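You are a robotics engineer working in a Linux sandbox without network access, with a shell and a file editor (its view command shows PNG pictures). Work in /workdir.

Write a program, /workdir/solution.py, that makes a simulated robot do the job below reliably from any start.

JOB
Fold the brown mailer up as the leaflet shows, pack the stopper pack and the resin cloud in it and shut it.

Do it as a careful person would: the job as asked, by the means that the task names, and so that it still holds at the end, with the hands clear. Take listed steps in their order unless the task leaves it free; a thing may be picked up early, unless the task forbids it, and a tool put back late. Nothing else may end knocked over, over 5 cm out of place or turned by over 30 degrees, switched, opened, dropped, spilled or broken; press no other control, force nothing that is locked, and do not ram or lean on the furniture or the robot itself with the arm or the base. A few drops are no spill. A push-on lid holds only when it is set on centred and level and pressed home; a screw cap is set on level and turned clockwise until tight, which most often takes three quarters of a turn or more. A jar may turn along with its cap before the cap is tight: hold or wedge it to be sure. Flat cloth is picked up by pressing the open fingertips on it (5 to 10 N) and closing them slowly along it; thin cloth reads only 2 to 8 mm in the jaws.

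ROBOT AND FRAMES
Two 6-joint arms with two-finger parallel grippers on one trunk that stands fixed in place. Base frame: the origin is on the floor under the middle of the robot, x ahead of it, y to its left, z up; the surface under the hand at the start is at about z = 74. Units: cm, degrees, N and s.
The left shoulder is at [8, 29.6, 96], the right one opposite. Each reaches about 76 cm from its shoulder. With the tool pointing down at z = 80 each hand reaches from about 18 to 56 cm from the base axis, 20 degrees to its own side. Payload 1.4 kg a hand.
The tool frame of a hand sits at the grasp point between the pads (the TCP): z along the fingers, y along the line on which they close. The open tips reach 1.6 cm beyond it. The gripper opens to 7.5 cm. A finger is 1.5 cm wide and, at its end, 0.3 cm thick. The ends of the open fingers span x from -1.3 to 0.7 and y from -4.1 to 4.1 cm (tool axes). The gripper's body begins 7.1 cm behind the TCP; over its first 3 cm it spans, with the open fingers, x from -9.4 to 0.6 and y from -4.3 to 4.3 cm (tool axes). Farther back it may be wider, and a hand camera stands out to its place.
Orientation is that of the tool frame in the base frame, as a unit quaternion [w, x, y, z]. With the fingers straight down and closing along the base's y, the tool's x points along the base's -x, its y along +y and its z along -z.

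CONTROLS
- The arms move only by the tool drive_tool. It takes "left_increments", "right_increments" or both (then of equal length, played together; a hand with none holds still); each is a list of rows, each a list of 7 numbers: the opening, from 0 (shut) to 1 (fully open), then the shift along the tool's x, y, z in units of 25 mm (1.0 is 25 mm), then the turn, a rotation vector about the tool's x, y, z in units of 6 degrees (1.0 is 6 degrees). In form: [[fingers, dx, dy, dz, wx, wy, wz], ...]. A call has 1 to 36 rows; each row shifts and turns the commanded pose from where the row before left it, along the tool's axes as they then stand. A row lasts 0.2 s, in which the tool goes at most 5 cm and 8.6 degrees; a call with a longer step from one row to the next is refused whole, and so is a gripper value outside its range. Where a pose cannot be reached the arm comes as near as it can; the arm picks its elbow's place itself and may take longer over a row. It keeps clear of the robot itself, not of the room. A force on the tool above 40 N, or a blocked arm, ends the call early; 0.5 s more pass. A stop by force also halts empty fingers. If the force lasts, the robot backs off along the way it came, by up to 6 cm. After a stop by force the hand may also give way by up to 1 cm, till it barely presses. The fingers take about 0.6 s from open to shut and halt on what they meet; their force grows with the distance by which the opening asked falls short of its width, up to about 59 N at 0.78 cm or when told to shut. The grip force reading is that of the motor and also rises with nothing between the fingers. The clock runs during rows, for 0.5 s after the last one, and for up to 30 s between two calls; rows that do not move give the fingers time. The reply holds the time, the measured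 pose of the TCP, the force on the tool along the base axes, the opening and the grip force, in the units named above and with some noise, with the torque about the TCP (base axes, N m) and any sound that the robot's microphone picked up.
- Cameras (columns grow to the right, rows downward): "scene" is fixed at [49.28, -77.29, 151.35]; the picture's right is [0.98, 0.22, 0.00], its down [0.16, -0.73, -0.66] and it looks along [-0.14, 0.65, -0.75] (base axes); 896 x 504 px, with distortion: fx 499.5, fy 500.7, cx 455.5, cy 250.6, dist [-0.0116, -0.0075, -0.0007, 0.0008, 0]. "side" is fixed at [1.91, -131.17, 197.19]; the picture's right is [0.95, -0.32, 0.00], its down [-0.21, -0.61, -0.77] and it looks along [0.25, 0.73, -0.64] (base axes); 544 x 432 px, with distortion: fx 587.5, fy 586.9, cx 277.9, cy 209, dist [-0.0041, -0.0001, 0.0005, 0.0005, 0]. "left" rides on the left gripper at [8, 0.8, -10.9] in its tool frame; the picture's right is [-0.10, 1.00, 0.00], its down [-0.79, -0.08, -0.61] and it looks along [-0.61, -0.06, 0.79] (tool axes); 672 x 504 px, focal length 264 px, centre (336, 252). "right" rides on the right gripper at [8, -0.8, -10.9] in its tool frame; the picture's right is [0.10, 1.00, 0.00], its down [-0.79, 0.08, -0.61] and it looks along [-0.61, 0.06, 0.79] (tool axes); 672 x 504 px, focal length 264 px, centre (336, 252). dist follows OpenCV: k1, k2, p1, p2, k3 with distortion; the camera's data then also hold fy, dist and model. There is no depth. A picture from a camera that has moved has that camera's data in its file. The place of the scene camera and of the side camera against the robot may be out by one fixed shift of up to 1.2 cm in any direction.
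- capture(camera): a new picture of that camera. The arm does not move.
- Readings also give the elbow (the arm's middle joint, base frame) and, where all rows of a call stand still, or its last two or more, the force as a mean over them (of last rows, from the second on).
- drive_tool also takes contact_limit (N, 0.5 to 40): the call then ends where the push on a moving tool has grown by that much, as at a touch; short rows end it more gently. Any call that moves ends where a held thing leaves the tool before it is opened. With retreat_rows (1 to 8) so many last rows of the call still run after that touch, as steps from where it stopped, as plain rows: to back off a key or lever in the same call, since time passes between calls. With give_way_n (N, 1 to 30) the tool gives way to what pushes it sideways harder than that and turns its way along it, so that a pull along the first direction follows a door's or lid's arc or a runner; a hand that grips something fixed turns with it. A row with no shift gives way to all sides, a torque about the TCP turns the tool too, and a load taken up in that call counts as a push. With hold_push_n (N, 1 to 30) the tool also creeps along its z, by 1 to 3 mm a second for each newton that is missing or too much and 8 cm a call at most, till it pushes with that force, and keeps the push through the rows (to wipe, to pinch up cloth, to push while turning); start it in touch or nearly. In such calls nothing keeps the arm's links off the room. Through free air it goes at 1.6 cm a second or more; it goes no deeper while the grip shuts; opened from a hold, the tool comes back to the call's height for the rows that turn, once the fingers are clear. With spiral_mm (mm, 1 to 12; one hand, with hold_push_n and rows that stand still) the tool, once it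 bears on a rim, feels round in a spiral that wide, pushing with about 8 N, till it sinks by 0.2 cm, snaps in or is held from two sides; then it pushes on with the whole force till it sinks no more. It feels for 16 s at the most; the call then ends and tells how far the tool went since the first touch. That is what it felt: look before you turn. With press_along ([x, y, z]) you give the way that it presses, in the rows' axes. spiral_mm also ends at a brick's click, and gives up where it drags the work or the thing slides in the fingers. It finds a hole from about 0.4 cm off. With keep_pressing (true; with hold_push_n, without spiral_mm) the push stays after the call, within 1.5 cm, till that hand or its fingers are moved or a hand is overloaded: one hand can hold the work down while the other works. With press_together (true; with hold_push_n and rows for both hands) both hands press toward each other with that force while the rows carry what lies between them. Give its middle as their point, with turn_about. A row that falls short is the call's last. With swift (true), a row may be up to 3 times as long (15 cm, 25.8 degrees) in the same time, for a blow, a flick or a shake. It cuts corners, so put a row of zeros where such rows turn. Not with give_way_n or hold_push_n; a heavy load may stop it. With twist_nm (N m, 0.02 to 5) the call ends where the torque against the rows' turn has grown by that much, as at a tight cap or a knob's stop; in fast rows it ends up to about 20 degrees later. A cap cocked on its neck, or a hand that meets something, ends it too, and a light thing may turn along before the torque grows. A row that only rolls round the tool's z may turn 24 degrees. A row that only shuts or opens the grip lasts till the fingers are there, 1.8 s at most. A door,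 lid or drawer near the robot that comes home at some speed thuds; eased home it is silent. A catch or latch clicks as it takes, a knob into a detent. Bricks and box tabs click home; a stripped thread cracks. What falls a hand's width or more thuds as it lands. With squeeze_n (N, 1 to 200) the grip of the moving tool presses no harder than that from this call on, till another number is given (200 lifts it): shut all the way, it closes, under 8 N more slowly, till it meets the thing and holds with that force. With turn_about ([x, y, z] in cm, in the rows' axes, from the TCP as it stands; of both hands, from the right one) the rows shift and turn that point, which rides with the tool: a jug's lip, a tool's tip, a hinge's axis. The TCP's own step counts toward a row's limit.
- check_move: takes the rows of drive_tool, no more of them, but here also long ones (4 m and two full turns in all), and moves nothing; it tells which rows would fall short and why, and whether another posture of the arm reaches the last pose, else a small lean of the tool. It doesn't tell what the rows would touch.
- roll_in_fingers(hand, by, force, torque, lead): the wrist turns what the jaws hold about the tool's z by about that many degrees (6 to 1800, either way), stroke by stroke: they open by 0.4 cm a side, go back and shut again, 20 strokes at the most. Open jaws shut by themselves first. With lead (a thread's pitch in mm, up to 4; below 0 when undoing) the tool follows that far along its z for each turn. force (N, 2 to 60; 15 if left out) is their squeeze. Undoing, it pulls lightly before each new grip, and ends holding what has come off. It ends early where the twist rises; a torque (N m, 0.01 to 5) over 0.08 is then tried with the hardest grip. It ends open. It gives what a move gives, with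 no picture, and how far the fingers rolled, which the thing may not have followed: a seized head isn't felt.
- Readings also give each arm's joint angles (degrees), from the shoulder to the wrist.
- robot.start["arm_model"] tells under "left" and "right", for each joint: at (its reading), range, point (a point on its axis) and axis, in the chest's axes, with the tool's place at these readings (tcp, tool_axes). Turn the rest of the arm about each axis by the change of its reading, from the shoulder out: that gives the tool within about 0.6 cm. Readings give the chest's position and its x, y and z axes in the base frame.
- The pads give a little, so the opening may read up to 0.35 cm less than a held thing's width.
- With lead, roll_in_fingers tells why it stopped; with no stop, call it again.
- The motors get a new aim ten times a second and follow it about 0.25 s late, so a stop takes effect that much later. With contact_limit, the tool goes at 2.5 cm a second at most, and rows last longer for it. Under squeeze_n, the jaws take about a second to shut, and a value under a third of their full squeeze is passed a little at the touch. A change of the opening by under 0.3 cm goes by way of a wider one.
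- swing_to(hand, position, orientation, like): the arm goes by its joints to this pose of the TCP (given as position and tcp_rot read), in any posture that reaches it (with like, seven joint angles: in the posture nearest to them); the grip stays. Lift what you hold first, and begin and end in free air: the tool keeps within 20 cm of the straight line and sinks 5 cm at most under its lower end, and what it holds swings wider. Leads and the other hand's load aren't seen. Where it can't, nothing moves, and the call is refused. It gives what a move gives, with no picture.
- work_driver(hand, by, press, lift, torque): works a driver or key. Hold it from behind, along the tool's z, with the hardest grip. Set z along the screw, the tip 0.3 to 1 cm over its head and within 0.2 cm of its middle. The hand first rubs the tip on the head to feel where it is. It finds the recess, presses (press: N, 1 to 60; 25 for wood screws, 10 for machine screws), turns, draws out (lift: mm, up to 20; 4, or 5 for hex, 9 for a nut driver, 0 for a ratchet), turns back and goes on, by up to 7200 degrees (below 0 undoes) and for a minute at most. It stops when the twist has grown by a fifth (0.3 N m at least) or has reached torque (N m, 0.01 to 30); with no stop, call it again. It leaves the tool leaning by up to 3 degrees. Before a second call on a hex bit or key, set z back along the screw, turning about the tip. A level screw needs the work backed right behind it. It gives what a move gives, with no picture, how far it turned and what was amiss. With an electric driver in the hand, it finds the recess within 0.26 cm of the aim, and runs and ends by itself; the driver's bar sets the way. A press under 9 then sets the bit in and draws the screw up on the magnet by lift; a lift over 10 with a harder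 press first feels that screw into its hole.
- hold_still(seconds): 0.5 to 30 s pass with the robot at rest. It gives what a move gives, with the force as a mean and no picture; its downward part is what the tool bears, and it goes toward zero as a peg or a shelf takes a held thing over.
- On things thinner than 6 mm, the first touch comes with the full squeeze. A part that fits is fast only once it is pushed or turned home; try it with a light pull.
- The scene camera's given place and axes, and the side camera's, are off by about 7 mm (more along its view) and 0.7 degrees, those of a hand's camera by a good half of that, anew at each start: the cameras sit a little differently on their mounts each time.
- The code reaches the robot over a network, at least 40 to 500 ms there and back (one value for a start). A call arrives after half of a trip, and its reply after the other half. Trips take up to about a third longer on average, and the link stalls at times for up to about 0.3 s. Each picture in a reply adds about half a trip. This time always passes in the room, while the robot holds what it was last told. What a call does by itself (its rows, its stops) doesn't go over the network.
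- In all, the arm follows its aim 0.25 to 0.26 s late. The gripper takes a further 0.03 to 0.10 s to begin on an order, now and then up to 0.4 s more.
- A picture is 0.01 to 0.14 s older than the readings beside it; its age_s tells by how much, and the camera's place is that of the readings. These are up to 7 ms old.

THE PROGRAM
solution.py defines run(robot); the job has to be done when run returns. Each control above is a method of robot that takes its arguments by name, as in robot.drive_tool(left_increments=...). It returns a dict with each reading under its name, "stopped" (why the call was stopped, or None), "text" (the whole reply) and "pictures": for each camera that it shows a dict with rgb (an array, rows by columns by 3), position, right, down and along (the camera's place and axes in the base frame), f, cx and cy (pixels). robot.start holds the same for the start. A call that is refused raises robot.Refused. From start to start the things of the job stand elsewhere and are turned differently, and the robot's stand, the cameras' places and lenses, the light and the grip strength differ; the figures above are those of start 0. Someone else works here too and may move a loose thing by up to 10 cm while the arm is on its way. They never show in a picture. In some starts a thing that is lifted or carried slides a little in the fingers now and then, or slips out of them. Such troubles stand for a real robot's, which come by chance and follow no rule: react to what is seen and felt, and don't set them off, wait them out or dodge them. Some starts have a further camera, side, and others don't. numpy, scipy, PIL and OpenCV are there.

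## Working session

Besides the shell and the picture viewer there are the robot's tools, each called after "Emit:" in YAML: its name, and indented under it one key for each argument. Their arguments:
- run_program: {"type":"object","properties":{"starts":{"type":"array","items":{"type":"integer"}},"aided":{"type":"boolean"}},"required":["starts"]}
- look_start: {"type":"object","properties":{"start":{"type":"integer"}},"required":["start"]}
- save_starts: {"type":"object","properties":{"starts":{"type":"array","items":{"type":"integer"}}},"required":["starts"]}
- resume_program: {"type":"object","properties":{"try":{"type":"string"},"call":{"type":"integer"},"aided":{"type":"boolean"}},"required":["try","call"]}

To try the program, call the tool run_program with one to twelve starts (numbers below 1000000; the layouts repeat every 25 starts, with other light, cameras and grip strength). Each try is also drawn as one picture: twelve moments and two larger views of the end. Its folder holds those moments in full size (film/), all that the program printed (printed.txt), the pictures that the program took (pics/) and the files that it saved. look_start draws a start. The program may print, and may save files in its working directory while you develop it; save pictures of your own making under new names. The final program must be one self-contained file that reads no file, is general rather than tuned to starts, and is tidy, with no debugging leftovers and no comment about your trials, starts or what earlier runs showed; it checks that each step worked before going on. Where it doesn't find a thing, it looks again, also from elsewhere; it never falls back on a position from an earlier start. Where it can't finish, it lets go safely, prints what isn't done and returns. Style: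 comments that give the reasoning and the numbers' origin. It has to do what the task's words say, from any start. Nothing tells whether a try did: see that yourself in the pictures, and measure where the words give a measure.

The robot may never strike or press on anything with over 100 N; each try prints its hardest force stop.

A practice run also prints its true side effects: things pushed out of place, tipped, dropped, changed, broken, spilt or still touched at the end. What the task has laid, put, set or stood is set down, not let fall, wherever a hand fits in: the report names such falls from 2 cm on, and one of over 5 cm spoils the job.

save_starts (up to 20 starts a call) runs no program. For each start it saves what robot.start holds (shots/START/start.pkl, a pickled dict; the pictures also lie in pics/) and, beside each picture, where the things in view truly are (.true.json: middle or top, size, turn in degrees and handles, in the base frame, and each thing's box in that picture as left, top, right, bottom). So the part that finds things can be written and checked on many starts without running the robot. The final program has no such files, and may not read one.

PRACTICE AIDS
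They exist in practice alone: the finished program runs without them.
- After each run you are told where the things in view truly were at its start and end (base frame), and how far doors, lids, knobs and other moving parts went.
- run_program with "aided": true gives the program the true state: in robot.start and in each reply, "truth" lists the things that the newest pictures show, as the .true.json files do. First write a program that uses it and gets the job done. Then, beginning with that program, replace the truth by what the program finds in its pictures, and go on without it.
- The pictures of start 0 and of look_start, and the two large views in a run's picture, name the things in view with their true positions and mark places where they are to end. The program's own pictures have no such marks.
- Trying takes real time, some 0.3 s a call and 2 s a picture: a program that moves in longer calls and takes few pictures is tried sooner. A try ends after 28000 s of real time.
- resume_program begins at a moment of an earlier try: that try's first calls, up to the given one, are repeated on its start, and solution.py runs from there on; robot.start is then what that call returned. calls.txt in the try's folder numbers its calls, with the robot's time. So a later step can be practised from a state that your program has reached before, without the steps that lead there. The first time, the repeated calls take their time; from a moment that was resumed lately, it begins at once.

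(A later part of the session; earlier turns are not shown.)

```bash
cd /workdir && cat src/d_fit.py src/e_state.py src/f_rig.py
```

```text
# Where a hand's camera sits on the tool, from the task's figures (mean of the given camera data).
CAMERA_MOUNT = {"left": pose((8.0, 0.78, -10.93), from_rotvec((-28.41, -31.38, 91.76))),
                "right": pose((8.0, -0.78, -10.93), from_rotvec((-30.57, -27.71, 81.14)))}
TIP_MARK = vec(0.42, 0.2, 1.56)  # the corner of a fingertip that ends its outline in the picture


def log_colours(rgb, blur=0.8):
    return np.log(cv2.GaussianBlur(rgb.astype(np.float32), (0, 0), blur) + 8.0)


def sample(image, uv):
    uv = np.asarray(uv, np.float32)
    flat = uv.reshape(-1, 1, 2) if uv.ndim == 2 else uv
    out = cv2.remap(image, flat, None, cv2.INTER_LINEAR, borderMode=cv2.BORDER_REPLICATE)
    return out[:, 0] if uv.ndim == 2 else out


def fingertip_pixel(pic, guess):
    """End of the dark finger that enters the window round the guess from below, or None."""
    zoom, half = 4, 30
    x0, y0 = np.round(guess).astype(int) - half
    grey = pic.rgb[y0:y0 + 2 * half, x0:x0 + 2 * half, 0].astype(np.float32)
    grey = cv2.resize(cv2.GaussianBlur(grey, (0, 0), 0.5), None, fx=zoom, fy=zoom, interpolation=cv2.INTER_CUBIC)
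    light, dark = np.percentile(grey, 60), np.percentile(grey, 2)
    found = None
    for _ in range(2):
        mask = cv2.morphologyEx((grey < 0.55 * light + 0.45 * dark).astype(np.uint8), cv2.MORPH_OPEN,
                                cv2.getStructuringElement(cv2.MORPH_ELLIPSE, (13, 13)))
        labels = cv2.connectedComponents(mask)[1]
        bottom = labels[-1][labels[-1] > 0]
        if not len(bottom):
            return None
        ys, xs = np.nonzero(labels == np.bincount(bottom).argmax())
        top = ys.min()
        end = ys < top + 3 * zoom
        width = np.count_nonzero(ys == top + 8 * zoom) / zoom
        if top < 6 * zoom or not 7 < width < 16:
            return None
        x = int(xs[end].mean())
        around = grey[top - 5 * zoom:top - 2 * zoom, max(x - 6 * zoom, 0):x + 6 * zoom]
        light, dark = np.median(around), np.median(grey[ys, xs][ys < top + 12 * zoom])
        if light < 1.4 * dark or around.min() < 0.75 * light:
            return None
        found = vec(x0 + (xs[end].mean() + 0.5) / zoom - 0.5, y0 + top / zoom - 0.5)
    return found


def mount_shift(pic, hand, gap):
    """How far the camera sits off its nominal place, from where it sees both open fingertips."""
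    marks = np.array([TIP_MARK * (1, s, 1) + (0, s * gap / 2, 0) for s in (-1, 1)])
    seen = [fingertip_pixel(pic, uv) for uv in pic.project(marks, CAMERA_MOUNT[hand])]
    if any(uv is None for uv in seen):
        return None

    def error(shift):
        return (pic.project(marks, pose(shift) @ CAMERA_MOUNT[hand]) - seen).ravel()

    fit = least_squares(error, np.zeros(3))
    return fit.x if np.abs(fit.fun).max() < 2.0 and np.linalg.norm(fit.x) < 1.8 else None


def hidden_by_panels(pts, owners, eye, poses):
    """Which points (box frame) lie behind another panel as seen from the eye."""
    hidden = np.zeros(len(pts), bool)
    for k, name in enumerate(PANELS):
        back = inv(poses[name])
        p, e = apply(back, pts), apply(back, eye)
        hp, he = p[:, 2] - BOARD / 2, e[2] - BOARD / 2
        test = (hp * he < 0) & (np.abs(hp) > 0.2) & (owners != k)
        if test.any():
            hit = p[test] + (e - p[test]) * (hp[test] / (hp[test] - he))[:, None]
            hidden[test] |= inside(PANELS[name][3], hit)
    return hidden


def chroma(rgb, blur):
    """Red against green, green against blue, and brightness, all as logarithms."""
    logs = log_colours(rgb, blur)
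    return logs[..., 0] - logs[..., 1], logs[..., 1] - logs[..., 2], logs.mean(2)


def table_tint(pictures):
    """The table's chroma in one camera: a common one with the card's, 0.11 redder and yellower, beside it."""
    counts = 0
    for pic in pictures:
        red, yellow, light = chroma(pic.rgb, 1.5)
        use = light > np.percentile(light, 90) - 0.6
        counts += np.histogram2d(red[use], yellow[use], 70, [(-0.2, 0.5)] * 2)[0]
    counts = cv2.GaussianBlur(counts, (0, 0), 1.2)
    pairs = counts[:-11, :-11] * counts[11:, 11:]
    return (np.array(np.unravel_index(pairs.argmax(), pairs.shape)) + 0.5) / 100 - 0.2


class View:
    """A picture made ready for finding things; pieces are the convex parts of the robot that hide them."""

    def __init__(self, pic, tint, pieces):
        self.pic, self.tint = pic, tint
        red, yellow, light = chroma(pic.rgb, 0.8)
        # Brightness, and brownness weighted up since shadows leave it alone (table 0, card 0.5).
        self.features = np.dstack([light, 3 * (red - tint[0]) + 1.5 * (yellow - tint[1])]).astype(np.float32)
        self.blocked = np.zeros((pic.h, pic.w), np.uint8)
        for piece, margin in pieces:
            P = apply(inv(pic.T), piece)
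            width = 2 * margin * pic.f[0] / max(np.linalg.norm(P, axis=1).mean(), 5.0)
            cv2.fillPoly(self.blocked, self.outline(P), 1)
            cv2.polylines(self.blocked, self.outline(P), True, 1, int(width) + 4)

    def outline(self, P):
        """The outline of a convex body (points in the camera's frame) in a list, empty if it is behind."""
        ahead, behind = P[P[:, 2] > 1][:, None], P[P[:, 2] <= 1]
        cut = ahead + (behind - ahead) * ((ahead[..., 2] - 1) / (ahead[..., 2] - behind[:, 2]))[..., None]
        return [cv2.convexHull(self.pic.pixels(np.vstack([*ahead, *cut])).astype(np.int32))] if len(ahead) else []

    def brown_cover(self, camera, angles):
        """How much more brown than other colour the mailer would cover, in square cm."""
        mask = np.zeros_like(self.blocked)
        for name, T in panel_poses(angles).items():
            cv2.fillPoly(mask, self.outline(apply(inv(camera) @ T, np.insert(PANELS[name][3], 2, BOARD / 2, 1))), 1)
        brown = np.clip(5 * self.features[mask > self.blocked, 1] - 1.4, -1, 1)
        return brown.sum() * (np.linalg.norm(camera[:3, 3]) / self.pic.f[0]) ** 2

    def coloured(self, kind):
        """Where the picture has the colour of the table, the card, the lamp's glare or one of the items."""
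        red, yellow, light = chroma(self.pic.rgb, 1.5 if kind in ("table", "card") else 0.8)
        red, yellow, light = red - self.tint[0], yellow - self.tint[1], light - np.percentile(light, 90)
        if kind == "table":
            return (np.abs(red) < 0.055) & (yellow > -0.055) & (yellow < 0.16) & (light > -0.9)
        if kind == "card":
            return (red > 0.055) & (red < 0.3) & (np.abs(yellow - red) < 0.1) & (light > -1.3)
        if kind == "glare":
            return (yellow < -0.05) & (light > 0)
        if kind == "resin cloud":
            return (red < -0.2) & (yellow < -0.1) & (light > -1.3)
        return (yellow < -0.2) & (red > 0.07 + 0.35 * yellow) & (red - yellow > np.clip(-0.6 * light, 0, 0.55))

    def shows(self, uv):
        ok = (uv > 4).all(1) & (uv < (self.pic.w - 5, self.pic.h - 5)).all(1)
        at = uv[ok].astype(int)
        ok[ok] = self.blocked[at[:, 1], at[:, 0]] == 0
        return ok

    def visible_edges(self, camera, angles):
        """Points on the cut edges and outline folds that a camera (its pose in the box frame) sees."""
        poses, eye = panel_poses(angles), camera[:3, 3]
        eyes = np.array([apply(inv(T), eye) for T in poses.values()])
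        parts = []
        for k, name in enumerate(PANELS):
            pts, normals, beyond = EDGES[name]
            facing = (eyes[k] - pts)[:, 2] / np.linalg.norm(eyes[k] - pts, axis=1)
            use = ((beyond < 0) | (eyes[beyond, 2] * facing < 0)) & (np.abs(facing) > 0.15)
            use &= not ("ear" in name and angles["outer" + name[-1]] > 80)  # within the doubled wall
            local, out = (pts + np.sign(facing)[:, None] * UP * BOARD / 2)[use], normals[use]
            parts.append((np.full(len(local), k), local,
                          *(apply(poses[name], local + d) for d in (0, -0.45 * out, 0.1 * np.cross(UP, out)))))
        owner, local, P, within, along = (np.concatenate(a) for a in zip(*parts))
        uv = self.pic.project(P, camera)
        tangent = self.pic.project(along, camera) - uv
        normal = tangent[:, ::-1] * (1, -1) / (np.linalg.norm(tangent, axis=1, keepdims=True) + 1e-9)
        normal *= np.sign(np.sum(normal * (uv - self.pic.project(within, camera)), 1))[:, None]
        ok = self.shows(uv) & (apply(inv(camera), P)[:, 2] > 2.0)
        ok &= ~hidden_by_panels(P, owner, eye, poses) & ~hidden_by_panels(within, owner, eye, poses)
        return owner[ok], local[ok], uv[ok], normal[ok]

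    def edge_scores(self, uv, normal, reach):
        """Along each normal: how much each place looks like the end of an even cardboard face."""
        steps = np.arange(-reach - 7, reach + 8)
        at = uv[:, None] + steps[:, None] * normal[:, None]
        f = sample(self.features, at)
        n = len(steps)

        def shifted(k):
            return f[:, 7 + k:n - 7 + k]

        step = np.linalg.norm(shifted(1) - shifted(-1) + 0.5 * (shifted(2) - shifted(-2)), axis=2)
        rough = np.linalg.norm(shifted(-6) - shifted(-3), axis=2)
        darker = np.maximum(shifted(-4)[..., 0] - shifted(-1)[..., 0], 0) * (shifted(1)[..., 0] > shifted(-1)[..., 0])
        brown = np.clip((shifted(-3)[..., 1] + shifted(-4)[..., 1]) * 2.85 - 1.05, 0.02, 1)
        free = sample(self.blocked, at)[:, 7:n - 7] == 0
        return step / (step + 0.25) * np.exp(-(rough / 0.3) ** 2 - (darker / 0.1) ** 2) * brown * free


class Fit(NamedTuple):
    """How well a view is explained, by what change, its covariance, and the score of each edge point."""

    merit: float
    change: np.ndarray
    covariance: np.ndarray
    matches: np.ndarray


def fit_edges(view, camera, angles, prior, reaches):
    """Fit a change (camera pose in the box frame, then crease angles) to the edges in a view."""
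    def place(x):
        return nudged(camera, x), {name: angles[name] + d for name, d in zip(CREASES, x[6:])}

    x = np.zeros(len(prior))
    info = firm = np.linalg.inv(prior)
    matches = np.zeros(0)
    for reach in reaches:
        owner, local, uv, normal = view.visible_edges(*place(x))
        if not len(owner):
            break
        scores = view.edge_scores(uv, normal, reach)
        # The three best peaks on each normal stay candidates, placed to a fraction of a pixel.
        before, mid, after = scores[:, :-2], scores[:, 1:-1], scores[:, 2:]
        peaks = np.where((mid >= before) & (mid > after) & (mid > 0.15), mid, 0)
        fine = np.clip((after - before) / (2 * (2 * mid - before - after) + 1e-9), -0.5, 0.5)
        best = np.argsort(-peaks, 1)[:, :3]
        peaks = np.take_along_axis(peaks, best, 1)
        spots = np.take_along_axis(np.arange(1 - reach, reach) + fine, best, 1)

        def offsets(x):
            moved, folded = place(x)
            poses = np.array(list(panel_poses(folded).values()))
            P = np.einsum("nij,nj->ni", poses[owner, :3, :3], local) + poses[owner, :3, 3]
            return np.sum((view.pic.project(P, moved) - uv) * normal, 1)

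        J = np.array([offsets(x + 0.01 * e) / 0.01 for e in np.eye(len(x))]).T
        dx = np.zeros(len(x))
        for scale in np.maximum(reach * vec(0.8, 0.6, 0.45, 0.3, 0.22, 0.15), 1.0):
            w = peaks ** 2 * np.exp(-0.5 * ((spots - (J @ dx)[:, None]) / scale) ** 2)
            total = w.sum(1)
            target = (w * spots).sum(1) / (total + 1e-12)
            # Neighbouring points share their errors, so each counts a sixth.
            weight = total / (total + 0.03) / scale ** 2 / 6
            info = J.T @ (J * weight[:, None]) + firm
            dx = np.linalg.solve(info, J.T @ (weight * target) - firm @ x)
        x = x + dx
        matches = ((np.abs(spots - (J @ dx)[:, None]) < 1.8) * peaks).max(1)
    # A real edge scores about 0.6, grain and creases 0.2.
    merit = np.sum(2 * np.minimum(matches, 0.5) - 0.6) + view.brown_cover(*place(x)) / 2 - x @ firm @ x / 2
    return Fit(merit, x, np.linalg.inv(info), matches)


TABLE_Z = 74.0
# Spread of an arm's errors: joint zeros (degrees), then the hand's and the base's seat (cm, degrees).
ARM_SPREAD = vec(1.3, 1.3, 1.3, 2.0, 2.0, 2.0, 0.15, 0.15, 0.15, 0.5, 0.5, 0.5, 0.25, 0.25, 0.4, 0.4, 0.4, 0.3)
ARM_PLAY = vec(0.12, 0.12, 0.1, 0.3, 0.3, 0.3)  # what is left from pose to pose (backlash)
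FIXED_CAMERA_SPREAD = vec(1.2, 1.2, 1.2, 0.8, 0.8, 0.8)


class Estimate:
    """One Kalman filter over the arms' and cameras' errors and the mailer's pose and creases."""

    def __init__(self):
        spreads = {"left": ARM_SPREAD, "right": ARM_SPREAD, "scene": FIXED_CAMERA_SPREAD,
                   "side": FIXED_CAMERA_SPREAD, "play": ARM_PLAY, "box": vec(2, 2, 0.01, 0.02, 0.02, 4)}
        spreads.update({name: vec(0.1) for name in CREASES})
        self.at, n = {}, 0
        for name, spread in spreads.items():
            self.at[name] = slice(n, n + len(spread))
            n += len(spread)
        self.x = np.zeros(n)
        self.P = np.diag(np.concatenate(list(spreads.values())) ** 2)
        self.mount = dict(CAMERA_MOUNT)

    def assume(self, name, value, spread):
        """Forget what was known of one part and start it afresh."""
        s = self.at[name]
        self.x[s] = value
        self.P[s, :] = self.P[:, s] = 0
        self.P[s, s] = np.diag(np.atleast_1d(spread) ** 2.0)

    def assume_box(self, T, cm, deg):
        self.assume("box", (T[0, 3], T[1, 3], 0, 0, 0, atan2d(T[1, 0], T[0, 0])), (cm, cm, 0.01, 0.02, 0.02, deg))

    def loosen(self, name, spread):
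        """Allow for one part having moved."""
        s = self.at[name]
        self.P[s, s] += np.diag(np.atleast_1d(spread) ** 2.0)

    def box(self, x=None):
        b = (self.x if x is None else x)[self.at["box"]]
        return pose(b[:3] + TABLE_Z * UP, rz(b[5]) @ from_rotvec((b[3], b[4], 0)))

    def angles(self):
        return {name: self.x[self.at[name]][0] for name in CREASES}

    def spread(self, name):
        return np.sqrt(np.diag(self.P)[self.at[name]])

    @staticmethod
    def error_model(hand, T):
        """How each of an arm's errors moves the tool at a read pose."""
        _, points, axes = arm_chain(hand, joints_for(hand, T)[0])
        p, R, O = T[:3, 3], T[:3, :3], np.zeros((3, 3))
        joints = np.hstack([np.radians(np.cross(axes, p - points)), axes]).T
        lever = np.radians(np.cross(np.eye(3), p - ARM_BASE[hand])).T
        return np.hstack([joints, np.block([[R, O], [O, R]]), np.block([[np.eye(3), lever], [O, np.eye(3)]])])

    def true_pose(self, hand, read):
        return nudged(read, self.error_model(hand, read) @ self.x[self.at[hand]])

    def read_pose(self, hand, true):
        """The reading at which the tool truly stands at a pose."""
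        read = true
        for _ in range(2):
            read = nudged(true, -self.error_model(hand, read) @ self.x[self.at[hand]])
        return read

    def see(self, view, tries=None):
        """Learn from a view; False if too little of it matches.

        tries lists guesses at the angles of some creases; the one that fits best is taken."""
        name, read = view.pic.camera, view.pic.read
        self.assume("play", 0, ARM_PLAY)
        model = self.error_model(name, read) if name in HANDS else None

        def camera(x):
            if model is None:
                return inv(self.box(x)) @ nudged(read, x[self.at[name]])
            return inv(self.box(x)) @ nudged(read, model @ x[self.at[name]] + x[self.at["play"]]) @ self.mount[name]

        n = len(self.x)
        now = camera(self.x)
        G = np.zeros((6 + len(CREASES), n))
        G[6:, n - len(CREASES):] = np.eye(len(CREASES))
        for part in (name, "play", "box"):
            for i in range(n)[self.at[part]]:
                G[:6, i] = pose_change(now, camera(self.x + 1e-3 * np.eye(n)[i])) / 1e-3
        S = G @ self.P @ G.T + 1e-8 * np.eye(len(G))
        # Search as far along the edges' normals as the present doubt about the pose calls for.
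        doubt = np.sqrt(np.diag(S))
        far = view.pic.f[0] * (doubt[:3].max() / np.linalg.norm(now[:3, 3]) + np.radians(doubt[3:6].max()))
        far = max(far, view.pic.f[0] * np.radians(doubt[6:].max()) * 8 / np.linalg.norm(now[:3, 3]))
        reaches = [r for r in (40, 25, 14) if r < 2.5 * far and (model is not None or r < 20)] + [8, 5, 4, 4]
        fits = [(fit_edges(view, now, {**self.angles(), **guess}, S, reaches), guess) for guess in tries or [{}]]
        (_, y, after, matches), guess = max(fits, key=lambda pair: pair[0].merit)
        for crease, angle in guess.items():
            self.x[self.at[crease]] = angle
        trace_fit(self, name, view, now, y, np.sum(matches > 0.2), len(matches))  # DEBUG
        if np.sum(matches > 0.2) < max(25, 0.55 * len(matches)):
            return False
        K = self.P @ G.T @ np.linalg.inv(S)
        step = K @ y
        # A second pass makes up for the curvature of large corrections.
        step = step + K[:, :6] @ (y[:6] - pose_change(now, camera(self.x + step)))
        self.x = self.x + step
        self.P = self.P - K @ (S - after) @ K.T
        self.P = (self.P + self.P.T) / 2
        return True


class Failed(Exception):
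    """A step could not be done."""


FULL_GAP = 7.5


def facing(z, x):
    """Tool orientation with the fingers along z and the camera's side toward x."""
    z = unit(z)
    x = unit(np.asarray(x, float) - z * np.dot(x, z))
    return np.array([x, np.cross(z, x), z]).T


def lean(azimuth, tilt):
    """The direction that is tilted from straight down toward an azimuth."""
    return vec(sind(tilt) * cosd(azimuth), sind(tilt) * sind(azimuth), -cosd(tilt))


def tip_at(p, R, point=TIP):
    """Tool pose that puts a point of the tool (by default the middle of the tips) at p."""
    return pose(np.asarray(p, float) - R @ np.asarray(point, float), R)


class Rig:
    """The robot with its errors taken out: poses given to it and got from it are true ones."""

    def __init__(self, robot):
        self.robot = robot
        self.reply = robot.start
        self.est = Estimate()
        self.command = {h: tool_pose(self.reply, h) for h in HANDS}
        self.gap = {h: min(self.reply[h + "_finger_gap"], FULL_GAP) for h in HANDS}
        self.shifts = {h: [] for h in HANDS}
        self.tints = {}
        self.clicks = 0  # how many the microphone has picked up
        self.adrift = set()  # hands whose command the robot has reset to a pose not known exactly

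    def where(self, hand):
        return self.est.true_pose(hand, tool_pose(self.reply, hand))

    def aim(self, hand):
        return self.est.true_pose(hand, self.command[hand])

    def opening(self, hand):
        return self.reply[hand + "_finger_gap"]

    def force(self, hand):
        return np.array(self.reply[hand + "_force"], float)

    def move(self, paths, step=2.5, turn=7.0, settle=0, **options):
        """Lead hands through waypoints, each a pose or (pose, gap), step cm a row at most.

        The n-th waypoints of both hands are reached together."""
        paths = {h: p if isinstance(p, list) else [p] for h, p in paths.items()}
        rows = {h: [(self.command[h], self.gap[h])] for h in paths}
        for i in range(max(map(len, paths.values()))):
            legs, n = {}, 1
            for h, path in paths.items():
                A, a = B, b = rows[h][-1]
                if i < len(path):
                    B, b = path[i] if isinstance(path[i], tuple) else (path[i], None)
                    B = A if B is None else within_reach(h, self.est.read_pose(h, B), 1)
                    b = a if b is None else b
                legs[h] = (A, a, B, b)
                d = pose_change(A, B)
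                n = max(n, np.linalg.norm(d[:3]) / step, np.linalg.norm(d[3:]) / turn, abs(b - a) / (2 * step))
            n = int(np.ceil(n - 1e-6))
            for h, (A, a, B, b) in legs.items():
                rows[h] += [(between(A, B, k / n), a + (b - a) * k / n) for k in range(1, n + 1)]
        rows = {h: r[1:] + r[-1:] * settle for h, r in rows.items()}
        trace_plan(self, rows)  # DEBUG
        done, total = 0, len(next(iter(rows.values())))
        while done < total:
            calls, before = {}, (dict(self.command), dict(self.gap))
            for h in rows:
                calls[h + "_increments"] = []
                for T, gap in rows[h][done:done + 36]:
                    D = inv(self.command[h]) @ T
                    shift, turn = D[:3, 3], rotvec(D[:3, :3])
                    # After a stop the first step can be longer than a row may be.
                    share = 1 / max(1, np.linalg.norm(shift) / 4.9, np.linalg.norm(turn) / 8.5)
                    self.command[h], self.gap[h] = between(self.command[h], T, share), gap
                    row = (np.clip(gap / FULL_GAP, 0, 1), *share * shift / 2.5, *share * turn / 6)
                    calls[h + "_increments"].append([float(v) for v in row])
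            try:
                self.reply = self.robot.drive_tool(**calls, **options)
            except self.robot.Refused as why:
                self.command, self.gap = before
                raise Failed(f"a move was refused: {why}") from None
            trace_move(self, rows)  # DEBUG
            text = self.reply["text"]
            self.clicks += "click" in text
            if not self.reply["stopped"] and "out of reach" not in text:
                done += 36
                continue
            # The robot then takes up its command from where the hand has got to.
            last = re.search(r"row (\d+)", text)
            done = min(done + (int(last[1]) if last else 36), total)
            for h in rows:
                self.command[h], self.gap[h] = rows[h][done - 1]
            for h in HANDS:
                if self.reply["stopped"] or h + " hand" in text:
                    self.command[h] = tool_pose(self.reply, h)
                    self.adrift.add(h)
            # Card that gives way between the fingers is taken for a lost load; that is no reason to stop,
            # nor is a row that falls short by no more than the soft arm gives.
            short = re.search(r"short by (\S+) cm and (\S+)", text)
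            grazed = short and not self.reply["stopped"] and float(short[1]) < 1.2 and float(short[2]) < 8
            if not grazed and "left the tool" not in text:
                raise Failed("a move ended early: " + str(self.reply["stopped"] or "out of reach"))

    def back_off(self, hand):
        """Stop pushing, let go, and draw the fingers out the way they point."""
        T = self.where(hand)
        out = T @ pose(-5 * UP)
        with suppress(Failed):  # as far as it goes will do
            self.move({hand: [T, (None, max(self.opening(hand) + 1, 3)), pose(UP) @ out, pose(6 * UP) @ out]},
                      1.5, squeeze_n=200)

    def regain(self, hand):
        """In free air a hand rests within 0.6 cm and 1.5 degrees of its command, which is thus known again."""
        lag = pose_change(self.command[hand], tool_pose(self.reply, hand))
        if hand in self.adrift or np.linalg.norm(lag[:3]) > 1 or np.linalg.norm(lag[3:]) > 2.5:
            log("   regain", hand, lag.round(1))  # DEBUG
            self.adrift.discard(hand)
            meant, self.command[hand] = self.aim(hand), tool_pose(self.reply, hand)
            self.move({hand: meant})

    def wait(self, seconds):
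        for part in np.diff(np.linspace(0, seconds, int(np.ceil(seconds / 30)) + 1)):
            self.reply = self.robot.hold_still(seconds=float(part))

    def picture(self, camera):
        """A new picture, which keeps its camera's name and the robot's readings."""
        pic = Picture(camera, self.robot.capture(camera=camera)["pictures"][camera], self.reply)
        if camera in HANDS and self.opening(camera) > 7 and len(self.shifts[camera]) < 7:
            shift = mount_shift(pic, camera, self.opening(camera))
            if shift is not None:
                self.shifts[camera].append(shift)
                self.est.mount[camera] = pose(np.median(self.shifts[camera], 0)) @ CAMERA_MOUNT[camera]
        return pic

    def view(self, pic):
        """A picture with its camera's best known pose, and blanked out where the arms were."""
        pieces = [(block(*zip(*PLATE)), 1.0)]
        ball = np.vstack([np.eye(3), -np.eye(3), block((-1, 1), (-1, 1), (-1, 1)) / 3 ** 0.5]) * 1.1
        for h in HANDS:
            T = self.est.true_pose(h, tool_pose(pic.readings, h))
            margin = 0.1 if h == pic.camera else 0.4
            pieces += [(apply(T, P), margin) for P in gripper_pieces(pic.readings[h + "_finger_gap"])]
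            links = [(ARM_BASE[h] - 5 * UP, ARM_BASE[h], 4.5)] + arm_capsules(h, T)[:3 if h == pic.camera else None]
            pieces += [(np.vstack([a + r * ball, b + r * ball]), 0.3) for a, b, r in links]
            if h == pic.camera:
                pic.T = T @ self.est.mount[h]
        if pic.camera not in HANDS:
            pic.T = nudged(pic.read, self.est.x[self.est.at[pic.camera]])
        return View(pic, self.tints[pic.camera], pieces)

    def look(self, camera, **options):
        return self.est.see(self.view(self.picture(camera)), **options)
```

```bash
cd /workdir && cat src/g_find.py src/h_paths.py
```

```text
ITEMS = {"stopper pack": vec(8.0, 4.5, 2.0), "resin cloud": vec(8.2, 4.8, 1.8)}  # length, width, height


def flat_pose(x, y, yaw):
    return pose((x, y, TABLE_Z), rz(yaw))


def yaw_of(T):
    return atan2d(T[1, 0], T[0, 0])


def placed(spots, pts):
    """Box-frame points in the base frame, for each spot (x, y, yaw)."""
    x, y, yaw = np.asarray(spots, float).T[..., None]
    c, s = cosd(yaw), sind(yaw)
    u, v, z = np.asarray(pts, float).T
    return np.stack([x + c * u - s * v, y + s * u + c * v, TABLE_Z + z + 0 * x], -1)


def search_mailer(views, angles, spots):
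    """The spot, near one of those given, at which most of the mailer falls on card colour in all views."""
    pts = surface_points(angles)
    evidence = [cv2.GaussianBlur((2 * v.coloured("card") - 1).astype(np.float32) * (v.blocked == 0), (0, 0), 2)
                for v in views]
    for image in evidence:
        image[[0, -1]] = image[:, [0, -1]] = 0

    def scores(spots):
        P = placed(spots, pts)
        return sum(sample(image, v.pic.project(P)).mean(1) for v, image in zip(views, evidence))

    best = spots[np.argsort(-scores(spots))[:8]]
    for size in (1, 0.5, 0.25):
        near = (best[:, None] + size * block((-2, 0, 2), (-2, 0, 2), (-7, 0, 7))).reshape(-1, 3)
        best = near[np.argsort(-scores(near))[:8]]
    return flat_pose(*best[0])


def spot_item(view, name):
    """An item's pose on the table (x along its length) and how well its size fits, or None."""
    length, width, height = ITEMS[name]
    own, contours, found = view.coloured(name), [], []
    for mask in (own, own | view.coloured("glare")):  # the glossy top may mirror the lamp
        mask = cv2.morphologyEx(mask.astype(np.uint8), cv2.MORPH_OPEN, np.ones((3, 3)))
        mask = cv2.morphologyEx(mask, cv2.MORPH_CLOSE, np.ones((7, 7)))
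        contours += cv2.findContours(mask, cv2.RETR_EXTERNAL, cv2.CHAIN_APPROX_NONE)[0]
    for contour in contours:
        if cv2.contourArea(contour) < 60 or view.shows(contour[:, 0]).mean() < 0.9:
            continue
        if own[cv2.drawContours(np.zeros_like(mask), [contour], 0, 1, -1) > 0].mean() < 0.3:
            continue
        # The outline takes in the sides too; the footprint is what it covers at both top and bottom.
        hull = cv2.convexHull(contour)[:, 0]
        area, foot = cv2.intersectConvexConvex(
            *(cv2.convexHull(view.pic.on_plane(hull, TABLE_Z + z).astype(np.float32)) for z in (0.1, height)))
        if area < 10:
            continue
        foot = foot[:, 0].astype(float)
        yaw = min(range(180), key=lambda a: np.ptp(foot @ (-sind(a), cosd(a))))
        local = foot @ rz(yaw)[:2, :2]
        middle = rz(yaw)[:2, :2] @ (local.min(0) + local.max(0)) / 2
        misfit = np.abs(np.log(np.ptp(local, axis=0) / (length, width))).max()
        if misfit < 0.3 and min(np.linalg.norm(middle - ARM_BASE[h][:2]) for h in HANDS) < 80:
            found.append((flat_pose(*middle, yaw), misfit))
    return min(found, key=lambda f: f[1], default=None)


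def widened(mask, size):
    return cv2.dilate(mask.astype(np.uint8), np.ones((size, size))) > 0


def signed_distance(mask):
    """Cells to the nearest marked one, below zero within the marked ones."""
    outside, within = (cv2.distanceTransform(m.astype(np.uint8), cv2.DIST_L2, 5) for m in (~mask, mask))
    return np.minimum(outside, 99) - within


class Table:
    """A map of the table in cells of 1 cm: its front edge, and how far each place is from other things."""

    ORIGIN, SHAPE = vec(-10, -70), (115, 165)

    def __init__(self, views, own):
        """own lists points of the mailer and the items, which are no obstacles."""
        self.cells = np.dstack(np.indices(self.SHAPE)) + self.ORIGIN
        P = np.dstack([self.cells, np.full(self.SHAPE, TABLE_Z)]).reshape(-1, 3)
        seen, bare, clean = np.zeros((3, *self.SHAPE))
        for view in views:
            uv = view.pic.project(P)
            shown = view.shows(uv).reshape(self.SHAPE)
            other = shown & (sample(view.coloured("table").astype(np.float32), uv) < 0.5).reshape(self.SHAPE)
            seen += shown
            bare += shown & ~other
            # Views disagree by a cell or so; thin things are widened first, lest they average out.
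            clean += shown & ~widened(other, 3)
        covered = np.zeros(self.SHAPE, bool)
        covered[self.index(own)] = True
        covered = widened(covered, 5)
        bare = cv2.medianBlur((bare > 0.4 * seen).astype(np.uint8), 3)
        labels = cv2.connectedComponents(bare | covered, connectivity=4)[1]
        top = labels == np.bincount(labels[covered]).argmax()
        # The front edge is the line with most bare table behind it and most of anything else before it.
        sign = np.where(top, 1.0, -1.0) * ~covered * (seen > 0)
        lines = []
        for azimuth in range(-70, 71):
            depth = np.clip(self.cells @ (cosd(azimuth), sind(azimuth)), 0, 70).astype(int)
            steps = np.convolve(np.bincount(depth.ravel(), sign.ravel()), [1] * 4 + [-1] * 4, "same")[12:55]
            lines.append((steps.max(), azimuth, 12 + steps.argmax()))
        _, self.azimuth, self.edge = max(lines)
        judged = (seen > 0) & (self.depth(self.cells) > 3) & ~widened(covered, 5)
        # Whatever is over 9 cm across is taken to be tall: walls, the leaflet's stand.
        self.to_tall = signed_distance(widened(~widened(top | ~judged, 9), 9))
        self.to_any = signed_distance(cv2.medianBlur((judged & ~(top & (clean > 0.4 * seen))).astype(np.uint8), 3) > 0)

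    def index(self, P):
        at = np.clip(np.round(np.asarray(P)[..., :2] - self.ORIGIN), 0, np.subtract(self.SHAPE, 1)).astype(int)
        return at[..., 0], at[..., 1]

    def depth(self, P):
        """How far points lie behind the front edge."""
        return np.asarray(P)[..., :2] @ (cosd(self.azimuth), sind(self.azimuth)) - self.edge


SIDE = {"left": -1, "right": 1}
OTHER = {"left": "right", "right": "left"}
LETTER = {"left": "L", "right": "R"}
CORNER = vec(0.5, 0, 1.6)  # the corner of the tips that is lowest when the tool leans over its camera


class Stop(NamedTuple):
    """A waypoint of the right hand in the box frame: the tool's point at p, pressing down (N)."""

    p: np.ndarray
    R: np.ndarray
    gap: float = 0.0
    point: np.ndarray = TIP
    press: float = 0.0

    def shifted(self, *by):
        return self._replace(p=np.add(self.p, by))

    def backed(self, by):
        return self.shifted(*-by * self.R[:, 2])

    def opened(self, gap):
        return self._replace(gap=gap)

    def pressing(self, press):
        return self._replace(press=press)

    def folded(self, panel, **angles):
        """Carried along with a panel as the creases turn by these angles."""
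        T = panel_poses(angles)[panel]
        return self._replace(p=apply(T, self.p), R=T[:3, :3] @ self.R)

    def tipped(self, u, by):
        """Carried along as the box is tipped about a line on the table, at u."""
        return self._replace(p=(u, 0, 0) + ry(by) @ (self.p - (u, 0, 0)), R=ry(by) @ self.R)

    def pose(self, hand, box):
        """The pose to command, mirrored for the left hand."""
        s = SIDE[hand]
        T = box @ np.diag((s, 1, 1, 1)) @ tip_at(self.p, self.R, self.point) @ np.diag((1, s, 1, 1))
        return pushing(hand, T, -self.press * UP, self.point * (1, s, 1)) if self.press else T


def on(panel, u, v, z=0.0, **angles):
    """Where a point of the flat blank gets to when it is folded."""
    return apply(panel_poses(angles)[panel], (u, v, z))


def finger(side, gap):
    """The tip of the finger on one side of the tool's y."""
    return TIP + (0, side * max(gap, BOARD) / 2, 0)


def inward(turn, tilt, roll=0):
    """The tool tilted toward the box, its tail turned and its camera rolled toward the front."""
    return facing(lean(180 - turn, tilt), lean(-turn, 90)) @ rz(roll)


def forward(tilt):
    """The tool tilted toward the lid, closing along the box."""
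    return facing(lean(90, tilt), (0, -1, 0))


STAND_OFF = Stop(vec(17, -3, 13), inward(10, 50), FULL_GAP)  # clear of an unfolded wing
EAR_LOOKOUT = Stop(vec(16, 0, 11), inward(0, 45), 2)  # midway, so that no ear is seen edge on
WALL_LOOKOUT = Stop(vec(17, 2, 10), inward(0, 35), 4.5)
HOLD = 30
LID_LOOKOUT = Stop(vec(15, -6, 19), inward(25, 66), FULL_GAP)
PINS = [Stop(vec(19.5, -1.5, 0.2), ry(sway) @ forward(tilt), 0, CORNER, 12)  # on a flat side, leaning ever further aside
        for sway, tilt in ((0, 28), (12, 34), (24, 40))]


class Prise:
    """One fingertip stands inside the front wall's crease, the other catches its edge, and the hand rocks over."""

    WIDTH = 6.25
    LOOKOUT = Stop(vec(8, -6, 8), inward(10, 15), FULL_GAP)

    def __init__(self, angle=0):
        span, self.height = self.WIDTH * cosd(angle), self.WIDTH * sind(angle)
        self.gap = min(FULL_GAP, span + 1.4)
        self.v = self.gap - span - 5.65
        self.closing = self.gap - span + 0.1  # brings the inner tip just up to the crease
        self.down = self.at(-3.5, 0)

    def at(self, angle, closed, press=0):
        gap = self.gap - closed
        p = vec(6, self.v - 0.5 * closed, 0.25 - 0.3 * sind(max(angle, 0)))
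        return Stop(p, rx(-angle) @ inward(0, 0), gap, finger(-1, gap), press)

    def standing(self, share):
        """Pressing on both tips while they close. At a lean of about 2 degrees, which this sweeps
        through, the outer one is on the table and the inner one on the board."""
        s = self.at(-3.5 + 2.3 * share, share * self.closing)
        return Stop(s.p + s.R @ (TIP - s.point), s.R, s.gap, TIP, 17)

    def rocked(self, angle):
        return self.at(angle, self.closing, 21).opened(self.WIDTH - 0.8)


def front_grip(angle=90, gap=0, u=4.8, tilt=40):
    """The jaws on the front wall, the outer finger lying against it, leaving room for the other hand."""
    upright = Stop(vec(u, -5.15 + max(gap - BOARD, 0) / 2, 4.3), inward(0, tilt), gap)
    return upright.folded("front", front=angle - 90)


def front_bend(angle=90, gap=0):
    """The grip for bending that wall, just beside its thumb notch."""
    return front_grip(angle, gap, 2.4, 20)


def front_scoop(angle, gap):
    """The outer finger under the low front wall; leaning further than for 50 degrees, the wrist meets the robot."""
    return front_bend(50, gap).shifted(*on("front", 0, -11.4, front=angle) - on("front", 0, -11.4, front=50))


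def back_grip(angle, gap=0):
    """The jaws on a back ear. Bending the ear a little keeps the wrist off the table and in range."""
    bent = np.interp(angle, (30, 60, 90, 146), (27, 8, 0, -20))
    flat = Stop(vec(10.9, 8.8, BOARD / 2), facing(lean(213, 90), (0, -1, 0)), gap)
    return flat.folded("back_earR", back=angle, back_earR=bent)


def tipping(hand, share, lift=1.1):
    """The holder tips the blank and lifts it. Its back sags, which leaves the far ear 3.5 to 7 cm high."""
    return {hand: back_grip(45 - 15 * share).shifted(0, 0.5 * share, 2.4 * share),
            OTHER[hand]: front_grip(90 - 4 * share).tipped(21.9, 10 * share).shifted(0, 0, lift * share)}


def lid_grip(angle=90, gap=0):
    """The jaws across a wing onto the lid, whose crease is still stiff, so that they hold the back wall."""
    return Stop(vec(6.8, 15.65, BOARD / 2), facing(lean(210, 90), (0, -1, 0)), gap).folded("lid", back=angle + 1)


def front_push(most, angle, press):
    """Past the most that the wrist turns, the jaws open a little and the upper finger pushes the wall on."""
    R, play = front_bend(most).R, 2.5 * sind(angle - most)  # the wall reaches 2.5 cm in between the fingers
    return Stop(front_bend(angle).p, R, BOARD + play, TIP + (0, np.sign(R[2, 1]) * play / 2, 0), press)


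def ear_push(wall, angle):
    """The shut tips behind an ear; low on the back ear, so as to pass under the wing."""
    if wall == "front":
        return Stop(on("front_earR", 11.8, -8.0, -0.45, front=90, front_earR=angle), inward(0, 43))
    p = on("back_earR", 11.9, 6.3, -0.45, back=86, back_earR=angle)
    p[2] = np.interp(angle, (30, 80, 160), (1.7, 1.9, 1.1))
    return Stop(p, inward(np.interp(angle, (0, 150), (20, 38)), 56, 90))


def side_stroke(total, tilt=45, gap=None):
    """The inner fingertip near the inner wall's end, with the side folded this far in all.

    It slides toward that end as the wall comes down, which pulls the narrow top level.
    Without a gap given, the other finger stands just outside the outer wall."""
    def way(a):
        return vec(cosd(a), 0, sind(a))

    outer, top = min(total, 90), min(total, np.interp(total, (230, 260), (180, 165)))
    end = vec(8.84, -1, BOARD / 2) + 6.3 * way(outer) + 0.67 * way(top) + 6.2 * way(total)
    spare = np.interp(total, (45, 90, 180, 255), (1.6, 2.6, 2.9, 1.4))
    p = end - spare * way(max(total, 45)) + 0.15 * way(max(total, 45) - 90)
    if gap is None:
        gap = min((9.05 - p[0]) / cosd(tilt), FULL_GAP)
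    return Stop(p, ry(tilt) @ forward(28), gap, TIP + (0, gap / 2, 0))


SIDE_SCOOP = [side_stroke(9, 45, 0).shifted(*d) for d in ((4.5, 0, 1.5), (3, 0, 0), (-0.3, 0, 0))]
SIDE_ROLL = {a[0]: side_stroke(*a) for a in (
    (25, 45, 0), (35, 45, 0), (45, 45, 0), (55, 45, 0), (67, 45, 3), (78, 45, 6), (90, 45, 7.5), (110, 45, 7.5),
    (130, 45, 7.5), (150, 45), (170, 40), (190, 25), (205, 13), (225, 4), (240, 0), (255, 0))}


def front_nudge(v):
    """The shut tips before the front wall."""
    return Stop(vec(5.5, v, 5), forward(28), 0, TIP - (0.7, 0, 0))


def side_pinch(z, roll=0, gap=0):
    """The jaws astride the doubled side wall."""
    return Stop(vec(8.5, -1, z), ry(roll) @ forward(28), gap)


def wing_grip(angle, back=88):
    """The jaws on a wing, which they twist, since a push would fold the lid. Past 60 degrees one finger pushes on."""
    gap = np.interp(angle, (60, 85), (0, 2.6))
    p = on("wingR", 11.0, 15.9, back=back, wingR=angle)
    return Stop(p, rx(-3) @ inward(np.clip(angle, 0, 60), 60), gap, finger(-1, gap))


def wing_pinch(u, v, gap):
    """One finger behind the lid, the other at (u, v) before the wing."""
    return Stop(vec(u, v, 13), rx(-2) @ inward(0, 58), gap, finger(1, gap))


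def tuck_grip(angle, back=89, gap=0, press=0):
    """The jaws on the tuck flap of the upright lid; pressing down keeps the box from tipping."""
    wrist = np.interp(angle, (3, 80, 130), (3, 80, 65))
    return Stop(on("tuck", 0, 24.6, back=back, tuck=angle), rx(wrist) @ inward(0, 42), gap, finger(-1, gap), press)


def lid_fork(lid, tuck, back=90, wider=0, press=3):
    """The jaws astride the lid's front corner, one tip on the tuck flap and the other on the lid."""
    hinge, corner = (on("lid", 0, v, back=back, lid=lid) for v in (11.45, 21.43))
    p = on("tuck", 0, np.interp(tuck, (90, 120), (25.8, 24.9)), back=back, lid=lid, tuck=tuck)
    wrist = rx(np.interp(lid, (8, 64), (0, 48)))
    R, up = wrist @ inward(0, 45), wrist @ UP
    on_lid = corner + (hinge - corner) * np.clip((p - corner) @ up / ((hinge - corner) @ up), 0, 1)
    gap = min((p - on_lid) @ R[:, 1] + 0.4 + wider, FULL_GAP)
    return Stop(p, R, gap, finger(1, gap), press)


def lid_press(lid, press=3, gap=6):
    """The rear fingertip on the lid, the other one out before the front wall."""
    return Stop(on("lid", 0, 18.8, back=90, lid=lid), rx(12) @ inward(0, 45), gap, finger(-1, gap), press)


def together(hand, stops, other=None):
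    """Pairs of waypoints for a working hand and the one that holds the box meanwhile."""
    return [{hand: s, OTHER[hand]: other} if other else {hand: s} for s in stops]


def scoop_work(hand, pin=PINS[0]):
    return together(hand, [front_scoop(20, 3).backed(2.8)], pin)


def prise_work(hand):
    return together(hand, [Prise().at(42, 1.5), Prise().down]) + scoop_work(hand)


def front_work(hand):
    return together(hand, [front_bend(138), front_bend(90)])


def back_work(hand):
    return [{hand: back_grip(132)}, tipping(hand, 1), tipping(hand, 0), {hand: tipping(hand, 1)[hand].backed(5.5)}]


EAR_WORK = [ear_push(wall, a) for wall in ("back", "front") for a in (-28, 150)]
SIDE_WORK = SIDE_SCOOP[:2] + [SIDE_ROLL[a] for a in (45, 90, 150, 190, 255)] + [front_nudge(-8)]
WING_WORK = [wing_grip(-10, 84).backed(6), wing_grip(-10, 84), wing_grip(60), wing_grip(130),
             wing_pinch(14, 2.7, 6), wing_pinch(4.4, 5, 1)]


def lid_work(hand):
    return together(hand, [tuck_grip(80, press=9), tuck_grip(0, 85).shifted(0, 0, 4.5), lid_fork(66, 120),
                           lid_press(92), LID_LOOKOUT])
```

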